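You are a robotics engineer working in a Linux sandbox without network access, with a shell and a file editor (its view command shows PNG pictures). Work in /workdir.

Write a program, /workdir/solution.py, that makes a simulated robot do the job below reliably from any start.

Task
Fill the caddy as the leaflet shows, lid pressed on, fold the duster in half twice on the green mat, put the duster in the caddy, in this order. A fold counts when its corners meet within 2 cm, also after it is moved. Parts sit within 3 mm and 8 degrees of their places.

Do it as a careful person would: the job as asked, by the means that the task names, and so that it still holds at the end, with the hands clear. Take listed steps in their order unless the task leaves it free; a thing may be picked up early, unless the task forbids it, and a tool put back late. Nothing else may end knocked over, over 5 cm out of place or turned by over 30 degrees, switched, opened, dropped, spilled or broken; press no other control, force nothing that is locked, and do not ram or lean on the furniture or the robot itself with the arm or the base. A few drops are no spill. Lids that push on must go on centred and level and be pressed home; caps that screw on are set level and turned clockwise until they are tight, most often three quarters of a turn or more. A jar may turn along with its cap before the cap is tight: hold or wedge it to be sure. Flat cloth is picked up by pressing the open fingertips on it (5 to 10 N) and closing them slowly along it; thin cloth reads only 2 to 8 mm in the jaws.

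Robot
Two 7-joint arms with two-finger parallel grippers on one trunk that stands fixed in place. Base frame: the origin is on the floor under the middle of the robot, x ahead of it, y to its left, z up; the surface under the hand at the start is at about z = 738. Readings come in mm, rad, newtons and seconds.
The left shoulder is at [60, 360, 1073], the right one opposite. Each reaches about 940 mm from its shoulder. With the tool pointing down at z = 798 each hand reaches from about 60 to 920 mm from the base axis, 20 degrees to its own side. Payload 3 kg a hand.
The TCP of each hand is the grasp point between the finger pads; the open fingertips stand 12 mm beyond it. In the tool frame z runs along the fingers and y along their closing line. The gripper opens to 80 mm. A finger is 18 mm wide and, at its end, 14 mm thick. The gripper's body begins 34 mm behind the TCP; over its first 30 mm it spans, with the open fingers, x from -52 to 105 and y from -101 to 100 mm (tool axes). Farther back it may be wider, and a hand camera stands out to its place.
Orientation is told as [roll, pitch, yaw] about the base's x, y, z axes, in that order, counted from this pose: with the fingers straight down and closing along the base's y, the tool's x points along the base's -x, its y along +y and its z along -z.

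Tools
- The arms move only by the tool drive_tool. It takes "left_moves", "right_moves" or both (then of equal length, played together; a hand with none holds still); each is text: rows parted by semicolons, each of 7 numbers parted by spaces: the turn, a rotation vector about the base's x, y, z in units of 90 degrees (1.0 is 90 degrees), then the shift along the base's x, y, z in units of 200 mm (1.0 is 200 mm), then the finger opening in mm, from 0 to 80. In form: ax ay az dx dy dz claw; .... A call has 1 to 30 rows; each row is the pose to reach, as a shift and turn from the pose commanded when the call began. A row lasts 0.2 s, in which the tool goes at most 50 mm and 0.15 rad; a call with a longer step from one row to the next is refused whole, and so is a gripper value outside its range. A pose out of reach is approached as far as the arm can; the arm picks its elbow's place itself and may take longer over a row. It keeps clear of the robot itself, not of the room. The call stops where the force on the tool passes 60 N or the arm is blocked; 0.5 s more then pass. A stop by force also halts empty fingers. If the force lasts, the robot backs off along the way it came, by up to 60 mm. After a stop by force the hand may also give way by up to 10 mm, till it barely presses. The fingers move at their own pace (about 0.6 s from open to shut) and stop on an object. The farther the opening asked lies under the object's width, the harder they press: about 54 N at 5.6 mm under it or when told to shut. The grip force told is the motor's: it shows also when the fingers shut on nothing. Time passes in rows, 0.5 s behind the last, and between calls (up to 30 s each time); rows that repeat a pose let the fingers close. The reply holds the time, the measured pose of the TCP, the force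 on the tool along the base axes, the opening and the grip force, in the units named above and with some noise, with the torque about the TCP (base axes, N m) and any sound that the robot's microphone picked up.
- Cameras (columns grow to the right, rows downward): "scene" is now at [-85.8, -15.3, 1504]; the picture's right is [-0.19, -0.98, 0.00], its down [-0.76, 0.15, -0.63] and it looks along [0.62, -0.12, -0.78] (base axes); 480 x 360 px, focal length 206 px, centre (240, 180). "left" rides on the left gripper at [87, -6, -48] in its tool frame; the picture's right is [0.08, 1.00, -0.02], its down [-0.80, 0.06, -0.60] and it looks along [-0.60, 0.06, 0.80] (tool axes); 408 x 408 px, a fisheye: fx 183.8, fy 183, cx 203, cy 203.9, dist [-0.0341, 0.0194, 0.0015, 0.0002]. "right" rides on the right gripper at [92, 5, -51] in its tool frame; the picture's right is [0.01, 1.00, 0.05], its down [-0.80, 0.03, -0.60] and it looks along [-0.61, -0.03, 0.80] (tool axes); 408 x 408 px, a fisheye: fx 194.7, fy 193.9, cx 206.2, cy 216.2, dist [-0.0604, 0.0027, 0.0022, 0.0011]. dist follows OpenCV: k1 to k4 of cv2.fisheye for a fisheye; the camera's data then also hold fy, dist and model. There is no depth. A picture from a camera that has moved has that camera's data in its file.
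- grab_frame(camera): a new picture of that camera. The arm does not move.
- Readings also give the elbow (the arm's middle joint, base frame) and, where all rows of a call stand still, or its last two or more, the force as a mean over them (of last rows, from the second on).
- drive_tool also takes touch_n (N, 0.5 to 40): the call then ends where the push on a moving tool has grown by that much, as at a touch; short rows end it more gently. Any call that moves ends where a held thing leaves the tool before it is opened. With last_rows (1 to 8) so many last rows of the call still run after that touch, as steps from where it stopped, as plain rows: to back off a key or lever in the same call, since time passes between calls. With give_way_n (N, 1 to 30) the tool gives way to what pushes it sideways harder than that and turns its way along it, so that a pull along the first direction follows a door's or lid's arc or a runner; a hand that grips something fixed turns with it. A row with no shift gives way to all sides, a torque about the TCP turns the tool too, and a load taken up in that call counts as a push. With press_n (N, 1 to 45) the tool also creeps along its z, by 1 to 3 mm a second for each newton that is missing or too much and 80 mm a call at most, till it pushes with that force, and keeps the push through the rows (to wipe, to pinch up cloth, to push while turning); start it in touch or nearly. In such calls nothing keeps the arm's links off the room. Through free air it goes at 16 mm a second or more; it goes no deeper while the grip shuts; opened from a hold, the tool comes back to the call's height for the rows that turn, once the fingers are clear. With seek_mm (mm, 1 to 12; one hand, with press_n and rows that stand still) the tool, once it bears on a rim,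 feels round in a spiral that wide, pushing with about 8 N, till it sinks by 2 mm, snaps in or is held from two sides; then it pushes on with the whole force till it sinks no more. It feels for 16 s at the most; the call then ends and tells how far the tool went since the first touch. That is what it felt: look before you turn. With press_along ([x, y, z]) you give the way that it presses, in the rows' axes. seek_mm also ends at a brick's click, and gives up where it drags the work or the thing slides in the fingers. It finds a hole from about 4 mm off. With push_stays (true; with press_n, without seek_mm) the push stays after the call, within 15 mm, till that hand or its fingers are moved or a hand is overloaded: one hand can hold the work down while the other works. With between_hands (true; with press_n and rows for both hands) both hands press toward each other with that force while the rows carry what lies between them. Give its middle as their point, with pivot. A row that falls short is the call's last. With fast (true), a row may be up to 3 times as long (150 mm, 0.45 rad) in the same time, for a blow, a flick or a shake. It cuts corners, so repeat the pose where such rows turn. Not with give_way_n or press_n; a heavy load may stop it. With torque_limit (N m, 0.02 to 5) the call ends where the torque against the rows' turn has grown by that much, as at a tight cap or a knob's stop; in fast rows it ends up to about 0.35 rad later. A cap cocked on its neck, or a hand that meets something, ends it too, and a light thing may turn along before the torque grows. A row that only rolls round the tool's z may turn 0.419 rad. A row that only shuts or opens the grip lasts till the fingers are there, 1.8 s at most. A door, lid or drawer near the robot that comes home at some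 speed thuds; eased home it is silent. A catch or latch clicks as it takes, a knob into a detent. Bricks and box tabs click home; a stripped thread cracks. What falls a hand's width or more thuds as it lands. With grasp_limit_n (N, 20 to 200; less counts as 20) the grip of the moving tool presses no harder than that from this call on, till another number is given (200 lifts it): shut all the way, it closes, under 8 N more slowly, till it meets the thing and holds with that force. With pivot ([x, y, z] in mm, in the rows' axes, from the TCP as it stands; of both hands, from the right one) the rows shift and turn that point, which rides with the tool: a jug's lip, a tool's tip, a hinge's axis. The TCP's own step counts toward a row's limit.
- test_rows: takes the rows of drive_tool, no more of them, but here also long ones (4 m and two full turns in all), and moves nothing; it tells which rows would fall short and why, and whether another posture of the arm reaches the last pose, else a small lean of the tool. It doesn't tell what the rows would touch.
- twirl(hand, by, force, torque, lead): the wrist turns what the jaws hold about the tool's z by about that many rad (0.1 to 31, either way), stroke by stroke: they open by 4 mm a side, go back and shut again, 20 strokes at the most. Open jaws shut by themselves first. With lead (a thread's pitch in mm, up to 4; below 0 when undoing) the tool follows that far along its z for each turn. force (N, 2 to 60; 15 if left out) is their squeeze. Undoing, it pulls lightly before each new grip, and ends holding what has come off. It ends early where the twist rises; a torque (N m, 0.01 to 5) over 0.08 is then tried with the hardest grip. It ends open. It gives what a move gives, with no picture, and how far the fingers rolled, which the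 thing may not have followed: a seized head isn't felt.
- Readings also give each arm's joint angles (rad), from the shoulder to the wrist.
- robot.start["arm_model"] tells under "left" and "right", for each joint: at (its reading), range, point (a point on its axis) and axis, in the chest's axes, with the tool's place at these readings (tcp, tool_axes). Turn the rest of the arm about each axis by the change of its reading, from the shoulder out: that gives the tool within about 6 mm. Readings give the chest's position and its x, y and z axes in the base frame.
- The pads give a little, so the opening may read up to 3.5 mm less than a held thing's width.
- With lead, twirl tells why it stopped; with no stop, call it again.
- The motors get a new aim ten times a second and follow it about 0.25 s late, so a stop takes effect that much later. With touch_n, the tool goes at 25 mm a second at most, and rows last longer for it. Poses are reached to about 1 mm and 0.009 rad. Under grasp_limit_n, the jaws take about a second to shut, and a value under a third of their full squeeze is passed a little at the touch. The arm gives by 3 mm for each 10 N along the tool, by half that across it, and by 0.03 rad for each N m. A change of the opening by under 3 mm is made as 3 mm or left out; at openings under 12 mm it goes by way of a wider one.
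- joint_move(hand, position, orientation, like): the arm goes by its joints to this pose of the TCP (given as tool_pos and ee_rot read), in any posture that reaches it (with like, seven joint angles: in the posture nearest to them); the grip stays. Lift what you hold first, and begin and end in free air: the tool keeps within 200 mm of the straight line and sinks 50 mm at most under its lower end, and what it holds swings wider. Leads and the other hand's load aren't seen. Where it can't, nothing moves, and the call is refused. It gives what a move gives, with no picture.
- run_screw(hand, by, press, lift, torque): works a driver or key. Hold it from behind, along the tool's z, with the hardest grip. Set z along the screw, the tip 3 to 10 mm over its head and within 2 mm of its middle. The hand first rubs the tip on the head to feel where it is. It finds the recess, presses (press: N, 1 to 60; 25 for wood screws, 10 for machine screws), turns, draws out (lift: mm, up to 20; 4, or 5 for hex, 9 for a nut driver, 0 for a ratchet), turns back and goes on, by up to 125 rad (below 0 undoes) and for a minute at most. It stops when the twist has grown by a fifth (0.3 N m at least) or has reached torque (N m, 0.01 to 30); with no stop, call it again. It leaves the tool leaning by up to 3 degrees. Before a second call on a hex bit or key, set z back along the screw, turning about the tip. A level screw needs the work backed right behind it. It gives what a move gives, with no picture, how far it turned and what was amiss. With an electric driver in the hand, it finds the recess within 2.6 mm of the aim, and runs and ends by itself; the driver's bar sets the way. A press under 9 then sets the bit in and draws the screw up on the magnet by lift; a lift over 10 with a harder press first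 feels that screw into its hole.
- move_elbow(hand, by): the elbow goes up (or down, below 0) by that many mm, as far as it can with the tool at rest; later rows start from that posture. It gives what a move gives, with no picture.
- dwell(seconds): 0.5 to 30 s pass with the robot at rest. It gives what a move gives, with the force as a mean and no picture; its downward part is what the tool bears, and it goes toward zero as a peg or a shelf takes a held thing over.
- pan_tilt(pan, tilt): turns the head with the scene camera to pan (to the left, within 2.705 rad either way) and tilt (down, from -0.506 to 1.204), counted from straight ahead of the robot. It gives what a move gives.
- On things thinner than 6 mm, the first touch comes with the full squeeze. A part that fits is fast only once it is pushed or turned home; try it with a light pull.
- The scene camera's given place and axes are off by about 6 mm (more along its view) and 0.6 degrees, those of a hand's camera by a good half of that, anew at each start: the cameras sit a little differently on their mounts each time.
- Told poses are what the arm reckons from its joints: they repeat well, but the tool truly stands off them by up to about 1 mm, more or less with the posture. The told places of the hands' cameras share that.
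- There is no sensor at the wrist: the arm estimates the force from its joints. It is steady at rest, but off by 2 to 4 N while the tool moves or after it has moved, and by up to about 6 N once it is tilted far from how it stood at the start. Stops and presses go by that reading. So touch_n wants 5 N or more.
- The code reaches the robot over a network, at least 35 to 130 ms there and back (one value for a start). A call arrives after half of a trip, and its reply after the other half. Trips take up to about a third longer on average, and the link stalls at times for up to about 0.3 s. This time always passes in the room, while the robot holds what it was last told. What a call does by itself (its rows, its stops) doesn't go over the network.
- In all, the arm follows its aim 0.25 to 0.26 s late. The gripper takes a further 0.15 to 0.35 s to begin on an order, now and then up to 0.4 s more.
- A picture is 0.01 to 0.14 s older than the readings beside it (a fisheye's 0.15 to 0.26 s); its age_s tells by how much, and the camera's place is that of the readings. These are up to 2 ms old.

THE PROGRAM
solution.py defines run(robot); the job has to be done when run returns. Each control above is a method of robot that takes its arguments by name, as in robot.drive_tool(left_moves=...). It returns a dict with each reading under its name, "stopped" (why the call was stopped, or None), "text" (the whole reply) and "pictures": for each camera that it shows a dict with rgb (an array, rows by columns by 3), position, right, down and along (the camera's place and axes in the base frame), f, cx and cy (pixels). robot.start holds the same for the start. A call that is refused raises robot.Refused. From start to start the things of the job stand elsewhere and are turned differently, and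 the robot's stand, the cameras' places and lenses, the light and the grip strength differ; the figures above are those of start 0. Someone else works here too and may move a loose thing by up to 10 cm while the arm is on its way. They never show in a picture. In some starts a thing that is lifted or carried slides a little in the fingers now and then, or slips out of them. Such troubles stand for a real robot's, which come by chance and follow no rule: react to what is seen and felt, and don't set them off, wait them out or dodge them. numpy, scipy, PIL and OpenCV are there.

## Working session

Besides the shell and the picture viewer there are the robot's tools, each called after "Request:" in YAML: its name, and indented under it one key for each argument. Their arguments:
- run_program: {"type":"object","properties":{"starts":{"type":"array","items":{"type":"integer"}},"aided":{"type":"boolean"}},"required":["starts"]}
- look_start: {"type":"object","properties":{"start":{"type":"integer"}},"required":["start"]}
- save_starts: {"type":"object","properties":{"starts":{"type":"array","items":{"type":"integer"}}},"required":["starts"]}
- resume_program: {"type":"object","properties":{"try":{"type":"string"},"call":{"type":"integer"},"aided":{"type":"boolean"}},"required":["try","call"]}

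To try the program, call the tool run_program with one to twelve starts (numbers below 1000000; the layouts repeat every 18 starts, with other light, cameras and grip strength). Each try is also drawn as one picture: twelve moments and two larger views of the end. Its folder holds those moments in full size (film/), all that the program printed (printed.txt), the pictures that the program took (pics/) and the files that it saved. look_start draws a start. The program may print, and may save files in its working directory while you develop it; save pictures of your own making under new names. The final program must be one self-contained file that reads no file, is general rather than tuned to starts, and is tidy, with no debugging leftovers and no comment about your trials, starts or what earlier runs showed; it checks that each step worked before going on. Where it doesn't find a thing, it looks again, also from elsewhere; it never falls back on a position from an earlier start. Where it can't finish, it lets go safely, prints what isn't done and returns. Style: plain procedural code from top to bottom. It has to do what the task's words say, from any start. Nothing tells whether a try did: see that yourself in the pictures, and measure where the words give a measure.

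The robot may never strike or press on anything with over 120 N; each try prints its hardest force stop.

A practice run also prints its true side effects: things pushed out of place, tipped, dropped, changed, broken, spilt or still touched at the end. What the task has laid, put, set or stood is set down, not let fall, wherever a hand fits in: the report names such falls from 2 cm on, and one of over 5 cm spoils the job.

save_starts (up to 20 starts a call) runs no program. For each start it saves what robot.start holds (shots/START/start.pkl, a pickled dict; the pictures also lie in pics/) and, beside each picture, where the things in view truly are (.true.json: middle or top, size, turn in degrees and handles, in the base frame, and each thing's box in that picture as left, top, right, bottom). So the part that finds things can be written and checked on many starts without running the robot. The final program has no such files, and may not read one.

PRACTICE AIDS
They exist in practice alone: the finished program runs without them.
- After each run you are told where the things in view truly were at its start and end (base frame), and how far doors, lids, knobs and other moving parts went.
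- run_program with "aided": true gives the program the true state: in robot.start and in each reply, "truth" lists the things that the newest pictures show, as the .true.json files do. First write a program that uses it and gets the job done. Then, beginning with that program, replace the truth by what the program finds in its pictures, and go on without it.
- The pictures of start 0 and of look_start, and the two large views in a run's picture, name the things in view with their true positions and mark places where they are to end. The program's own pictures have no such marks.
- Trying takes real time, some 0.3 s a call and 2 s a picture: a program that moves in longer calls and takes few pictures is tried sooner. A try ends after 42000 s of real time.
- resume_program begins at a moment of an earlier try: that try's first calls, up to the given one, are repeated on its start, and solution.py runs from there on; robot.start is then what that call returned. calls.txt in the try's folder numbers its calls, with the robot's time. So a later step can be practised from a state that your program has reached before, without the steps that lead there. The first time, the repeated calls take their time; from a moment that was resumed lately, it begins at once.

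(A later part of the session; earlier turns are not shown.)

Request:
run_program:
  starts: [4000,4001,4002,4003,4004,4005,4006,4007,4008,4009,4010,4011]

```text
start 4000: the program ran to its end; ended at 839 s after 467 calls; force stops 0; side effects: none; picture: runs/137_start4000/film.png
truly, at the start (base frame, mm): wax tin middle [678.0, -187.0, 757.0], turned 179.0 degrees; wax brush middle [609.0, 47.0, 746.0], turned 157.0 degrees; tin lid middle [693.0, -3.0, 742.0], turned -31.0 degrees; duster middle [422.0, -33.0, 752.0], its own corners [[473.0, 18.0, 737.0], [527.0, -35.0, 750.0], [360.0, -32.0, 737.0], [348.0, 37.0, 737.0]], 25% lying open; green mat top [592.0, -269.0, 736.0], turned -104.0 degrees; caddy top [427.0, -528.0, 742.0], turned -84.0 degrees; waxing caddy leaflet middle [817.0, -337.0, 863.0], turned -104.0 degrees; caddy middle [389.0, -532.0, 752.0], turned -84.0 degrees
truly, at the end (base frame, mm): wax tin middle [271.0, -501.0, 770.0], turned -175.0 degrees; wax brush middle [283.0, -606.0, 803.0], turned -124.0 degrees; tin lid middle [271.0, -501.0, 789.0], turned -53.0 degrees; duster middle [427.0, -533.0, 747.0], its own corners [[355.0, -473.0, 745.0], [350.0, -473.0, 743.0], [355.0, -478.0, 750.0], [356.0, -473.0, 747.0]], 26% lying open; green mat top [592.0, -269.0, 736.0], turned -104.0 degrees; caddy top [426.0, -530.0, 742.0], turned -83.0 degrees; caddy middle [389.0, -534.0, 752.0], turned -83.0 degrees
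The caddy is filled and the folded duster lies in it.

start 4001: the program ran to its end; ended at 814 s after 452 calls; force stops 0; side effects: none; picture: runs/137_start4001/film.png
truly, at the start (base frame, mm): wax tin middle [673.0, 106.0, 755.0], turned 174.0 degrees; wax brush middle [559.0, 245.0, 743.0], turned -154.0 degrees; tin lid middle [783.0, 326.0, 740.0], turned 39.0 degrees; duster middle [474.0, 114.0, 750.0], its own corners [[538.0, 211.0, 735.0], [567.0, 152.0, 756.0], [413.0, 39.0, 735.0], [387.0, 166.0, 735.0]], 26% lying open; green mat top [782.0, 21.0, 734.0], turned -56.0 degrees; caddy top [898.0, -287.0, 740.0], turned -54.0 degrees; caddy middle [868.0, -309.0, 749.0], turned -54.0 degrees
truly, at the end (base frame, mm): wax tin middle [752.0, -337.0, 767.0], turned -166.0 degrees; wax brush middle [812.0, -421.0, 800.0], turned 53.0 degrees; tin lid middle [752.0, -337.0, 786.0], turned 123.0 degrees; duster middle [897.0, -281.0, 745.0], its own corners [[903.0, -188.0, 746.0], [905.0, -187.0, 744.0], [911.0, -187.0, 742.0], [917.0, -186.0, 741.0]], 26% lying open; green mat top [782.0, 21.0, 734.0], turned -56.0 degrees; caddy top [900.0, -287.0, 740.0], turned -54.0 degrees
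The caddy is filled and the folded duster lies in it.

start 4002: the program ran to its end; ended at 1115 s after 662 calls; force stops 0; side effects: none; picture: runs/137_start4002/film.png
truly, at the start (base frame, mm): wax tin middle [706.0, 62.0, 757.0], turned -147.0 degrees; wax brush middle [740.0, 178.0, 746.0], turned 3.0 degrees; tin lid middle [887.0, 116.0, 742.0], turned -8.0 degrees; duster middle [587.0, 98.0, 753.0], its own corners [[691.0, 126.0, 737.0], [692.0, 27.0, 737.0], [520.0, 129.0, 760.0], [506.0, 218.0, 739.0]], 31% lying open; green mat top [771.0, -138.0, 736.0], turned -96.0 degrees; caddy top [646.0, -425.0, 743.0], turned -79.0 degrees; caddy middle [611.0, -432.0, 752.0], turned -79.0 degrees; waxing caddy leaflet middle [921.0, -266.0, 868.0], turned -94.0 degrees; ladder rung middle [569.0, -656.0, 836.0], turned -96.0 degrees; ladder rung middle [625.0, -661.0, 836.0], turned -96.0 degrees; ladder rung middle [513.0, -650.0, 836.0], turned -96.0 degrees
truly, at the end (base frame, mm): wax tin middle [496.0, -408.0, 769.0], turned -140.0 degrees; wax brush middle [514.0, -506.0, 801.0], turned -77.0 degrees; tin lid middle [496.0, -408.0, 787.0], turned 27.0 degrees; duster middle [651.0, -428.0, 750.0], its own corners [[573.0, -380.0, 751.0], [574.0, -381.0, 749.0], [574.0, -372.0, 748.0], [575.0, -376.0, 745.0]], 26% lying open; green mat top [771.0, -138.0, 736.0], turned -96.0 degrees; caddy top [646.0, -425.0, 743.0], turned -79.0 degrees; ladder rung middle [513.0, -650.0, 836.0], turned -96.0 degrees; ladder rung middle [569.0, -656.0, 836.0], turned -96.0 degrees; caddy middle [610.0, -432.0, 752.0], turned -79.0 degrees; ladder rung middle [625.0, -661.0, 836.0], turned -96.0 degrees; rung stand middle [569.0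, -656.0, 751.0], turned -6.0 degrees
Attempt 1 to close tin failed: stopped in row 5 (left hand): the held thing left the tool; the commanded pose is now the measured one.
Attempt 1 to stand brush failed: the brush did not enter its hole.
Attempt 2 to stand brush failed: the brush did not enter its hole.
The caddy is filled and the folded duster lies in it.

start 4003: the program ran to its end; ended at 924 s after 520 calls; force stops 0; side effects: none; picture: runs/137_start4003/film.png
truly, at the start (base frame, mm): wax tin middle [528.0, 79.0, 754.0], turned 141.0 degrees; wax brush middle [574.0, 293.0, 744.0], turned 172.0 degrees; tin lid middle [811.0, 321.0, 740.0], turned 24.0 degrees; duster middle [414.0, 208.0, 752.0], its own corners [[457.0, 262.0, 736.0], [508.0, 205.0, 748.0], [330.0, 180.0, 736.0], [374.0, 290.0, 736.0]], 22% lying open; green mat top [635.0, -18.0, 735.0], turned -89.0 degrees; caddy top [571.0, -303.0, 741.0], turned -83.0 degrees; waxing caddy leaflet middle [806.0, -32.0, 860.0], turned -94.0 degrees; caddy middle [536.0, -307.0, 749.0], turned -83.0 degrees
truly, at the end (base frame, mm): wax tin middle [425.0, -284.0, 766.0], turned 137.0 degrees; wax brush middle [437.0, -382.0, 798.0], turned 15.0 degrees; tin lid middle [425.0, -284.0, 784.0], turned 108.0 degrees; duster middle [570.0, -311.0, 744.0], its own corners [[504.0, -258.0, 751.0], [505.0, -259.0, 741.0], [499.0, -266.0, 752.0], [502.0, -257.0, 754.0]], 25% lying open; green mat top [635.0, -18.0, 735.0], turned -89.0 degrees; caddy top [571.0, -311.0, 741.0], turned -83.0 degrees; ladder rung middle [490.0, -554.0, 838.0], turned -89.0 degrees; ladder rung middle [432.0, -555.0, 838.0], turned -89.0 degrees; ladder rung middle [548.0, -553.0,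 838.0], turned -89.0 degrees; caddy middle [536.0, -315.0, 749.0], turned -83.0 degrees; rung stand middle [490.0, -554.0, 749.0], turned 1.0 degrees
Attempt 1 to close tin failed: the fingers do not hold the part.
The caddy is filled and the folded duster lies in it.

start 4004: the program ran to its end; ended at 1218 s after 685 calls; force stops 0; side effects: none; picture: runs/137_start4004/film.png
truly, at the start (base frame, mm): wax tin middle [735.0, 284.0, 755.0], turned 65.0 degrees; wax brush middle [624.0, 268.0, 745.0], turned 8.0 degrees; tin lid middle [856.0, 320.0, 741.0], turned 71.0 degrees; duster middle [484.0, 256.0, 754.0], its own corners [[562.0, 300.0, 736.0], [580.0, 221.0, 747.0], [412.0, 252.0, 737.0], [437.0, 340.0, 737.0]], 23% lying open; green mat top [684.0, -43.0, 735.0], turned -90.0 degrees; caddy top [596.0, -329.0, 741.0], turned -98.0 degrees; caddy middle [560.0, -324.0, 750.0], turned -98.0 degrees; waxing caddy leaflet middle [902.0, -58.0, 858.0], turned -89.0 degrees; ladder rung middle [589.0, -578.0, 841.0], turned -90.0 degrees; ladder rung middle [530.0, -577.0, 841.0], turned -90.0 degrees
truly, at the end (base frame, mm): wax tin middle [461.0, -256.0, 767.0], turned 47.0 degrees; wax brush middle [443.0, -354.0, 799.0], turned 158.0 degrees; tin lid middle [460.0, -257.0, 787.0], turned 76.0 degrees; duster middle [594.0, -327.0, 745.0], its own corners [[556.0, -250.0, 747.0], [541.0, -251.0, 747.0], [539.0, -255.0, 744.0], [536.0, -257.0, 742.0]], 25% lying open; green mat top [684.0, -43.0, 735.0], turned -90.0 degrees; caddy top [593.0, -326.0, 741.0], turned -100.0 degrees; ladder rung middle [470.0, -577.0, 841.0], turned -90.0 degrees; ladder rung middle [530.0, -577.0, 841.0], turned -90.0 degrees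; ladder rung middle [589.0, -578.0, 841.0], turned -90.0 degrees; caddy middle [558.0, -320.0, 750.0], turned -100.0 degrees; rung stand middle [530.0, -577.0, 750.0], turned 0.0 degrees
Attempt 1 to seat tin failed: the tin was not found.
Attempt 1 to fold again failed: the second fold went wrong.
The caddy is filled and the folded duster lies in it.

start 4005: the program ran to its end; ended at 834 s after 452 calls; force stops 0; side effects: none; picture: runs/137_start4005/film.png
truly, at the start (base frame, mm): wax tin middle [799.0, 217.0, 771.0], turned 64.0 degrees; wax brush middle [712.0, 328.0, 761.0], turned 12.0 degrees; tin lid middle [919.0, 406.0, 757.0], turned 69.0 degrees; duster middle [577.0, 325.0, 770.0], its own corners [[663.0, 383.0, 753.0], [668.0, 295.0, 763.0], [507.0, 305.0, 753.0], [541.0, 417.0, 753.0]], 24% lying open; green mat top [793.0, 21.0, 752.0], turned -86.0 degrees; caddy top [739.0, -259.0, 758.0], turned -78.0 degrees; caddy middle [706.0, -266.0, 766.0], turned -78.0 degrees; waxing caddy leaflet middle [997.0, -61.0, 875.0], turned -100.0 degrees; ladder rung middle [677.0, -522.0, 863.0], turned -86.0 degrees; ladder rung middle [739.0, -518.0, 863.0], turned -86.0 degrees; ladder rung middle [614.0, -526.0, 863.0], turned -86.0 degrees
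truly, at the end (base frame, mm): wax tin middle [599.0, -246.0, 782.0], turned 76.0 degrees; wax brush middle [620.0, -337.0, 812.0], turned 15.0 degrees; tin lid middle [599.0, -246.0, 800.0], turned 66.0 degrees; duster middle [743.0, -260.0, 761.0], its own corners [[666.0, -210.0, 765.0], [663.0, -207.0, 763.0], [665.0, -207.0, 761.0], [664.0, -204.0, 759.0]], 26% lying open; green mat top [793.0, 21.0, 752.0], turned -86.0 degrees; caddy top [742.0, -259.0, 758.0], turned -78.0 degrees; ladder rung middle [614.0, -526.0, 863.0], turned -86.0 degrees; ladder rung middle [677.0, -522.0, 863.0], turned -86.0 degrees; ladder rung middle [739.0, -518.0, 863.0], turned -86.0 degrees; rung stand middle [677.0, -522.0, 768.0], turned 4.0 degrees; caddy middle [708.0, -266.0, 766.0], turned -78.0 degrees
The caddy is filled and the folded duster lies in it.

start 4006: the program ran to its end; ended at 1009 s after 589 calls; force stops 0; side effects: none; picture: runs/137_start4006/film.png
truly, at the start (base frame, mm): wax tin middle [824.0, 336.0, 772.0], turned -36.0 degrees; wax brush middle [622.0, 233.0, 760.0], turned 173.0 degrees; tin lid middle [799.0, 179.0, 756.0], turned -146.0 degrees; duster middle [461.0, 161.0, 769.0], its own corners [[516.0, 231.0, 751.0], [550.0, 148.0, 762.0], [403.0, 149.0, 751.0], [389.0, 234.0, 751.0]], 21% lying open; green mat top [692.0, -75.0, 751.0], turned -88.0 degrees; caddy top [613.0, -346.0, 757.0], turned -72.0 degrees; caddy middle [577.0, -357.0, 766.0], turned -72.0 degrees; waxing caddy leaflet middle [915.0, -120.0, 875.0], turned -88.0 degrees; ladder rung middle [622.0, -614.0, 853.0], turned -88.0 degrees
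truly, at the end (base frame, mm): wax tin middle [455.0, -346.0, 784.0], turned -29.0 degrees; wax brush middle [486.0, -447.0, 818.0], turned 58.0 degrees; tin lid middle [455.0, -346.0, 804.0], turned -140.0 degrees; duster middle [615.0, -349.0, 762.0], its own corners [[539.0, -306.0, 763.0], [536.0, -300.0, 761.0], [535.0, -296.0, 760.0], [536.0, -297.0, 758.0]], 26% lying open; green mat top [692.0, -75.0, 751.0], turned -88.0 degrees; caddy top [613.0, -346.0, 757.0], turned -72.0 degrees; ladder rung middle [506.0, -618.0, 853.0], turned -88.0 degrees; ladder rung middle [564.0, -616.0, 853.0], turned -88.0 degrees; ladder rung middle [622.0, -614.0, 853.0], turned -88.0 degrees; caddy middle [577.0, -357.0, 766.0], turned -72.0 degrees; rung stand middle [564.0, -616.0, 765.0], turned 2.0 degrees
Attempt 1 to seat tin failed: stopped in row 11 (left hand): the held thing left the tool; the commanded pose is now the measured one.
Attempt 1 to close tin failed: the fingers do not hold the part.
The caddy is filled and the folded duster lies in it.

start 4007: the program ran to its end; ended at 931 s after 501 calls; force stops 0; side effects: none; picture: runs/137_start4007/film.png
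truly, at the start (base frame, mm): wax tin middle [807.0, 125.0, 764.0], turned 43.0 degrees; wax brush middle [637.0, 148.0, 753.0], turned -3.0 degrees; tin lid middle [572.0, -24.0, 750.0], turned 38.0 degrees; duster middle [484.0, 120.0, 760.0], its own corners [[601.0, 131.0, 745.0], [566.0, 69.0, 758.0], [379.0, 120.0, 745.0], [454.0, 218.0, 745.0]], 26% lying open; green mat top [633.0, -169.0, 744.0], turned -102.0 degrees; caddy top [486.0, -431.0, 750.0], turned -108.0 degrees; waxing caddy leaflet middle [795.0, -324.0, 878.0], turned -101.0 degrees; caddy middle [453.0, -420.0, 759.0], turned -108.0 degrees
truly, at the end (base frame, mm): wax tin middle [367.0, -347.0, 775.0], turned 38.0 degrees; wax brush middle [337.0, -440.0, 806.0], turned 147.0 degrees; tin lid middle [367.0, -347.0, 793.0], turned 32.0 degrees; duster middle [482.0, -438.0, 756.0], its own corners [[447.0, -354.0, 761.0], [447.0, -351.0, 760.0], [449.0, -348.0, 753.0], [448.0, -352.0, 751.0]], 26% lying open; green mat top [633.0, -169.0, 744.0], turned -102.0 degrees; caddy top [485.0, -432.0, 750.0], turned -108.0 degrees; caddy middle [452.0, -421.0, 759.0], turned -108.0 degrees; ladder rung middle [438.0, -675.0, 857.0], turned -102.0 degrees; ladder rung middle [375.0, -662.0, 857.0], turned -102.0 degrees; ladder rung middle [313.0, -648.0, 857.0], turned -102.0 degrees; waxing caddy leaflet middle [795.0, -324.0, 878.0], turned -101.0 degrees; rung stand middle [375.0, -662.0, 761.0], turned -12.0 degrees
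The caddy is filled and the folded duster lies in it.

start 4008: the program ran to its end; ended at 374 s after 251 calls; force stops 0; side effects: none; picture: runs/137_start4008/film.png
truly, at the start (base frame, mm): wax tin middle [888.0, 204.0, 760.0], turned 60.0 degrees; wax brush middle [621.0, 274.0, 750.0], turned 11.0 degrees; tin lid middle [775.0, 309.0, 746.0], turned 46.0 degrees; duster middle [476.0, 214.0, 761.0], its own corners [[521.0, 299.0, 745.0], [576.0, 223.0, 747.0], [407.0, 204.0, 741.0], [427.0, 289.0, 741.0]], 23% lying open; green mat top [694.0, -35.0, 741.0], turned -88.0 degrees; caddy top [596.0, -336.0, 746.0], turned -93.0 degrees; waxing caddy leaflet middle [856.0, -145.0, 869.0], turned -95.0 degrees; caddy middle [560.0, -334.0, 755.0], turned -93.0 degrees
truly, at the end (base frame, mm): wax tin middle [956.0, 216.0, 760.0], turned 60.0 degrees; wax brush middle [621.0, 274.0, 750.0], turned 11.0 degrees; tin lid middle [775.0, 309.0, 746.0], turned 46.0 degrees; duster middle [476.0, 214.0, 761.0], its own corners [[521.0, 299.0, 745.0], [576.0, 223.0, 747.0], [407.0, 204.0, 741.0], [427.0, 289.0, 741.0]], 23% lying open; green mat top [694.0, -35.0, 741.0], turned -88.0 degrees; caddy top [596.0, -336.0, 746.0], turned -93.0 degrees; ladder rung middle [500.0, -577.0, 850.0], turned -88.0 degrees; ladder rung middle [562.0, -575.0, 850.0], turned -88.0 degrees; ladder rung middle [624.0, -572.0, 850.0], turned -88.0 degrees; caddy middle [560.0, -334.0, 755.0], turned -93.0 degrees; waxing caddy leaflet middle [856.0, -145.0, 869.0], turned -95.0 degrees; rung stand middle [562.0, -575.0, 756.0], turned 2.0 degrees
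Attempt 1 to seat tin failed: the tin was not found.
Attempt 2 to seat tin failed: a place is out of the left hand's reach.
Attempt 3 to seat tin failed: a place is out of the left hand's reach.
Attempt 4 to seat tin failed: a place is out of the left hand's reach.
Attempt 5 to seat tin failed: a place is out of the left hand's reach.
Attempt 6 to seat tin failed: a place is out of the left hand's reach.
Attempt 7 to seat tin failed: a place is out of the left hand's reach.
Stopped: a place is out of the left hand's reach. Not done: seat the tin, press the lid on, stand the brush, fold the duster in half, fold it in half again, put the duster in the caddy.

start 4009: the program ran to its end; ended at 1556 s after 734 calls; force stops 0; side effects: none; picture: runs/137_start4009/film.png
truly, at the start (base frame, mm): wax tin middle [543.0, -93.0, 765.0], turned -13.0 degrees; wax brush middle [731.0, 134.0, 754.0], turned 161.0 degrees; tin lid middle [926.0, 189.0, 751.0], turned -145.0 degrees; duster middle [568.0, 167.0, 764.0], its own corners [[636.0, 223.0, 746.0], [651.0, 135.0, 749.0], [543.0, 186.0, 793.0], [555.0, 267.0, 746.0]], 21% lying open; green mat top [733.0, -182.0, 745.0], turned -100.0 degrees; caddy top [588.0, -450.0, 751.0], turned -93.0 degrees; caddy middle [553.0, -448.0, 760.0], turned -93.0 degrees
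truly, at the end (base frame, mm): wax tin middle [450.0, -410.0, 776.0], turned -15.0 degrees; wax brush middle [449.0, -506.0, 807.0], turned 23.0 degrees; tin lid middle [450.0, -410.0, 794.0], turned -155.0 degrees; duster middle [585.0, -464.0, 757.0], its own corners [[522.0, -396.0, 756.0], [525.0, -395.0, 755.0], [528.0, -387.0, 753.0], [527.0, -388.0, 752.0]], 25% lying open; green mat top [733.0, -182.0, 745.0], turned -100.0 degrees; caddy top [589.0, -454.0, 751.0], turned -90.0 degrees; ladder rung middle [430.0, -672.0, 852.0], turned -100.0 degrees; caddy middle [554.0, -454.0, 760.0], turned -90.0 degrees; ladder rung middle [490.0, -682.0, 852.0], turned -100.0 degrees; ladder rung middle [550.0, -693.0, 852.0], turned -100.0 degrees; rung stand middle [490.0, -682.0, 760.0], turned -10.0 degrees
The caddy is filled and the folded duster lies in it.

start 4010: the program ran to its end; ended at 961 s after 526 calls; force stops 0; side effects: none; picture: runs/137_start4010/film.png
truly, at the start (base frame, mm): wax tin middle [853.0, 136.0, 765.0], turned -134.0 degrees; wax brush middle [661.0, 112.0, 755.0], turned -1.0 degrees; tin lid middle [748.0, 190.0, 751.0], turned 10.0 degrees; duster middle [523.0, 129.0, 766.0], its own corners [[612.0, 176.0, 747.0], [607.0, 85.0, 757.0], [452.0, 142.0, 747.0], [495.0, 217.0, 747.0]], 21% lying open; green mat top [669.0, -206.0, 746.0], turned -100.0 degrees; caddy top [514.0, -472.0, 752.0], turned -96.0 degrees; caddy middle [480.0, -468.0, 760.0], turned -96.0 degrees; waxing caddy leaflet middle [809.0, -162.0, 881.0], turned -92.0 degrees
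truly, at the end (base frame, mm): wax tin middle [383.0, -414.0, 776.0], turned -106.0 degrees; wax brush middle [373.0, -509.0, 807.0], turned -4.0 degrees; tin lid middle [383.0, -414.0, 794.0], turned 15.0 degrees; duster middle [515.0, -476.0, 757.0], its own corners [[462.0, -405.0, 760.0], [463.0, -404.0, 758.0], [459.0, -399.0, 757.0], [457.0, -398.0, 753.0]], 26% lying open; green mat top [669.0, -206.0, 746.0], turned -100.0 degrees; caddy top [515.0, -471.0, 752.0], turned -96.0 degrees; caddy middle [480.0, -468.0, 760.0], turned -96.0 degrees; ladder rung middle [428.0, -706.0, 855.0], turned -100.0 degrees; ladder rung middle [367.0, -696.0, 855.0], turned -100.0 degrees; ladder rung middle [488.0, -717.0, 855.0], turned -100.0 degrees
The caddy is filled and the folded duster lies in it.

start 4011: the program ran to its end; ended at 2803 s after 1500 calls; force stops 0; side effects: none; picture: runs/137_start4011/film.png
truly, at the start (base frame, mm): wax tin middle [682.0, 60.0, 761.0], turned 41.0 degrees; wax brush middle [565.0, 227.0, 750.0], turned -157.0 degrees; tin lid middle [772.0, 384.0, 746.0], turned -57.0 degrees; duster middle [459.0, 109.0, 756.0], its own corners [[508.0, 204.0, 742.0], [549.0, 133.0, 751.0], [396.0, 77.0, 742.0], [348.0, 111.0, 742.0]], 25% lying open; green mat top [781.0, -5.0, 741.0], turned -58.0 degrees; caddy top [856.0, -287.0, 747.0], turned -41.0 degrees; caddy middle [832.0, -314.0, 756.0], turned -41.0 degrees
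truly, at the end (base frame, mm): wax tin middle [733.0, -367.0, 773.0], turned 89.0 degrees; wax brush middle [809.0, -432.0, 805.0], turned 54.0 degrees; tin lid middle [733.0, -367.0, 792.0], turned 25.0 degrees; duster middle [867.0, -288.0, 750.0], its own corners [[778.0, -296.0, 753.0], [774.0, -291.0, 752.0], [774.0, -288.0, 751.0], [772.0, -287.0, 750.0]], 26% lying open; green mat top [781.0, -5.0, 741.0], turned -58.0 degrees; caddy top [861.0, -286.0, 747.0], turned -40.0 degrees
Attempt 1 to fold once failed: stopped in row 25 (right hand): the held thing left the tool; the commanded pose is now the measured one.
Attempt 2 to fold once failed: the duster does not lie flat.
Attempt 3 to fold once failed: the first fold went wrong.
The caddy is filled and the folded duster lies in it.
```

```bash
cd /workdir && ls && ls runs | tail -30 && wc -l src/*.py && cat runs/137_start4008/printed.txt | head -50
```

```text
__pycache__
dev
pics
runs
shots
solution.py
src
start0
tmp
133_start3018
133_start3019
133_start3020
133_start3021
133_start3022
133_start3023
134_start3016
135_start3014
136_start3013
136_start3016
136_start3017
136_start3023
136_start3024
136_start3025
136_start3026
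136_start3027
136_start3028
136_start3029
137_start4000
137_start4001
137_start4002
137_start4003
137_start4004
137_start4005
137_start4006
137_start4007
137_start4008
137_start4009
137_start4010
137_start4011
   45 src/a_head.py
  184 src/b_motion.py
  112 src/c_vision.py
  269 src/d_survey.py
  451 src/e_parts.py
  347 src/f_cloth.py
  213 src/f_fold.py
   53 src/g_main.py
 1674 total
Attempt 1 to seat tin failed: the tin was not found.
Attempt 2 to seat tin failed: a place is out of the left hand's reach.
Attempt 3 to seat tin failed: a place is out of the left hand's reach.
Attempt 4 to seat tin failed: a place is out of the left hand's reach.
Attempt 5 to seat tin failed: a place is out of the left hand's reach.
Attempt 6 to seat tin failed: a place is out of the left hand's reach.
Attempt 7 to seat tin failed: a place is out of the left hand's reach.
Stopped: a place is out of the left hand's reach. Not done: seat the tin, press the lid on, stand the brush, fold the duster in half, fold it in half again, put the duster in the caddy.
```

```bash
cd /workdir && cat src/a_head.py src/b_motion.py
```

```text
"""Fill the waxing caddy, fold the duster in half twice and lay it in the caddy.

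Lengths are in mm, angles in degrees and places in the base frame.
"""
from contextlib import suppress
from itertools import product
from types import SimpleNamespace

import cv2
import numpy as np
from scipy import ndimage
from scipy.optimize import least_squares
from scipy.spatial.transform import Rotation

HANDS = ("left", "right")
SIDE = {"left": 1, "right": -1}
SHOULDER = {hand: np.array([60.0, 360.0 * SIDE[hand], 1073.0]) for hand in HANDS}
TOOL_DOWN = np.diag([-1.0, 1.0, -1.0])
UP = np.array([0.0, 0.0, 1.0])
TIP = 12.0  # fingertips beyond the TCP
CAMERA = np.array([90.0, 0.0, -50.0])  # about where a hand camera sits, in tool axes
CAMERA_AXIS = np.array([-0.6, 0.0, 0.8])  # and about where it looks
BETWEEN_HANDS = (520.0, -60.0)  # a place that both hands reach with ease
PINCH = 44.0  # finger opening from which cloth is pinched up
OVERHANG = 22.0  # how far folded cloth juts over the table's edge to be taken by its faces
MIDDLE = 180.0  # how far behind the table's edge the middle of the duster lies while it is worked on
CELL = 3.0  # mesh of the map of the work place
TALL = 290.0  # height assumed for bulky things that are no part of the job

# Usual sizes of the things; the true ones differ by a factor that is measured.
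RADIUS = {"tin": 26.3, "lid": 27.0, "label": 19.2, "recess": 27.0, "hole": 7.6}
HEIGHT = {"tin": 39.0, "lid": 11.0, "closed tin": 43.0, "brush": 20.0, "duster": 45.0,
          "block": 20.0, "wall": 29.0, "tray": 5.5, "recess": 11.3, "hole": 2.0}
CADDY_SIZE = (280.0, 210.0)
IN_CADDY = {"recess": (-105.0, 43.0), "hole": (-105.0, -54.2), "tray": (35.0, 0.0)}  # ahead, to the left
BRUSH_LENGTH, HANDLE_LENGTH = 118.7, 74.0
DUSTER = 290.0

job = SimpleNamespace()  # the robot, its last readings and what has been found


class Setback(Exception):
    """An attempt at a step went wrong."""


# ---------------------------------------------------------------- geometry

def unit(vector):
    return vector / max(np.linalg.norm(vector), 1e-9)


def heading(angle):
    """The level unit vector at this bearing."""
    return np.array([np.cos(np.radians(angle)), np.sin(np.radians(angle)), 0.0])


def bearing(vector):
    return np.degrees(np.arctan2(vector[1], vector[0]))


def wrap(angle):
    return (angle + 180.0) % 360.0 - 180.0


def apart(a, b):
    """Level distance of two places."""
    return float(np.hypot(a[0] - b[0], a[1] - b[1]))


def above(place, height):
    """The point at this height over the mat."""
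    return np.array([place[0], place[1], job.table + height])


def turned(axis, angle):
    return Rotation.from_rotvec(np.radians(angle) * unit(axis)).as_matrix()


def facing(yaw, pitch=0.0, roll=0.0):
    """Tool axes; the hand camera looks along yaw, and a positive pitch raises it."""
    return Rotation.from_euler("xyz", [roll, pitch, yaw], degrees=True).as_matrix() @ TOOL_DOWN


def tilt_and_yaw(hand, point, axes):
    """Split tool axes into a level rotation vector and a yaw within the wrist's range."""
    swing = np.cross(-UP, axes[:, 2])
    tilt = unit(swing) * np.arctan2(np.linalg.norm(swing), -axes[2, 2])
    yaw = bearing(Rotation.from_rotvec(-tilt).apply(-axes[:, 0]))
    middle = bearing(point - SHOULDER[hand]) - 45 * SIDE[hand]
    return tilt, middle + wrap(yaw - middle)


def wrist_twist(hand, point, axes):
    """How far the last joint stands from the middle of its range."""
    middle = bearing(point - SHOULDER[hand]) - 45 * SIDE[hand]
    return tilt_and_yaw(hand, point, axes)[1] - middle


def easy_way_round(hand, point, yaw, turn=0.0):
    """Upright tool axes at this yaw or opposite, whichever leaves the wrist more room for a turn."""
    return min(facing(yaw), facing(yaw + 180), key=lambda axes: abs(wrist_twist(hand, point, axes) + turn / 2))


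def reach_left(hand, point, axes):
    """Reach to spare at this pose; below zero the arm can't take it."""
    to_wrist = point - 207 * axes[:, 2] - SHOULDER[hand]
    along = to_wrist @ axes[:, 2]
    stretch = np.hypot(along, np.linalg.norm(to_wrist - along * axes[:, 2]) - 88)
    return min(720 - stretch, (stretch - 140) / 3, 2 * (155 - abs(wrist_twist(hand, point, axes))))


def leaning_out(point, axes):
    """A pose of the right hand at a point, leaning away from the shoulder as little as its reach allows."""
    leans = [turned(np.cross(point - SHOULDER["right"], UP), lean) @ axes for lean in range(0, 52, 4)]
    return point, next((axes for axes in leans if reach_left("right", point, axes) > 12), leans[-1])


# ---------------------------------------------------------------- motion

def position(hand):
    return np.array(job.readings[hand + "_tool_pos"], float)


def tool_axes(hand):
    return Rotation.from_euler("xyz", job.readings[hand + "_ee_rot"]).as_matrix() @ TOOL_DOWN


def opening(hand):
    return float(job.readings[hand + "_grip_width"])


def row_texts(poses):
    """{hand: [(point, axes, grip), ...]} in the form that drive_tool takes."""
    texts = {}
    for hand, rows in poses.items():
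        lines, last = [], np.zeros(3)
        for point, axes, grip in rows:
            turn = Rotation.from_matrix(axes @ tool_axes(hand).T).as_rotvec()
            last = turn if np.linalg.norm(turn - last) < np.pi else turn - 2 * np.pi * unit(turn)
            numbers = [*last / (np.pi / 2), *(point - position(hand)) / 200, grip]
            lines.append(" ".join(f"{number:.5f}" for number in numbers))
        texts[hand + "_moves"] = "; ".join(lines)
    return texts


def drive(poses, **options):
    """Play {hand: [(point, axes, grip), ...]}, one pose a row; tell why it stopped early."""
    for first in range(0, len(next(iter(poses.values()))), 30):
        part = {hand: rows[first:first + 30] for hand, rows in poses.items()}
        job.readings.update(job.robot.drive_tool(**row_texts(part), **options))
        job.grip.update({hand: rows[-1][2] for hand, rows in part.items()})
        if job.readings["stopped"] or any(apart(position(hand), rows[-1][0]) > 8 for hand, rows in part.items()):
            break
    return job.readings["stopped"]


def rows_through(stops, step=35.0, grip=None):
    """Rows along straight lines from the present poses through stops, each {hand: (point, axes)}."""
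    poses = {hand: [] for hand in stops[0]}
    last = {hand: (position(hand), *tilt_and_yaw(hand, position(hand), tool_axes(hand))) for hand in poses}
    for stop in stops:
        goal = {hand: (point, *tilt_and_yaw(hand, point, axes)) for hand, (point, axes) in stop.items()}
        count = 1
        for hand in poses:
            way, tilt, yaw = (np.linalg.norm(new - old) for new, old in zip(goal[hand], last[hand]))
            count = max(count, int(np.ceil(max(way / step, (tilt + np.radians(yaw)) / 0.125))))
        for hand in poses:
            for share in np.arange(1, count + 1) / count:
                point, tilt, yaw = (old + share * (new - old) for new, old in zip(goal[hand], last[hand]))
                axes = Rotation.from_rotvec(tilt).as_matrix() @ facing(yaw)
                poses[hand].append((point, axes, job.grip[hand] if grip is None else grip))
        last = goal
    return poses


def move(*stops, step=35.0, hold=0, grip=None, **options):
    poses = rows_through(stops, step, grip)
    return drive({hand: rows + rows[-1:] * hold for hand, rows in poses.items()}, **options)


def arrive(*stops, **options):
    """Move through the stops, and make sure that the hands got to the last one."""
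    def miss():
        return max(np.linalg.norm(position(hand) - point) for hand, (point, _) in stops[-1].items())

    stopped = move(*stops, **options)
    if not stopped and miss() > 5:
        stopped = move(stops[-1], **options)
    if stopped or miss() > 10:
        raise Setback(stopped or "a hand did not get to its place")


def in_reach(*stops):
    """Whether the arms can follow the way through these stops."""
    poses = {hand: rows[::-(1 + len(rows) // 30)][::-1] for hand, rows in rows_through(stops).items()}
    return "fall short" not in job.robot.test_rows(**row_texts(poses))["text"]


def go(hand, point, axes=None, **options):
    return move({hand: (point, tool_axes(hand) if axes is None else axes)}, **options)


def go_exactly(hand, point, axes):
    """Go to a pose and take out what is left of the error."""
    stopped = go(hand, point, axes, hold=1, step=25)
    if not stopped and np.linalg.norm(position(hand) - point) > 0.4:
        stopped = go(hand, point, axes, hold=1)
    return stopped


def shift(hands, offset, **options):
    return move({hand: (position(hand) + offset, tool_axes(hand)) for hand in hands}, **options)


def work_fingers(hands, grips, **options):
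    """Stand still while the fingers go through these openings."""
    return drive({hand: [(position(hand), tool_axes(hand), grip) for grip in grips] for hand in hands}, **options)


def touch_down(hand, depth, push=6):
    """Lower the tool until it bears on something; tell whether it did."""
    return bool(go(hand, position(hand) - depth * UP, step=max(3.0, depth / 29), touch_n=push))


def press_down(hand, push):
    """Push slowly on what lies under the tool until it bears this force; tell whether it did."""
    return bool(go(hand, position(hand) - (8 + 0.7 * push) * UP, step=1.5, touch_n=push))
```

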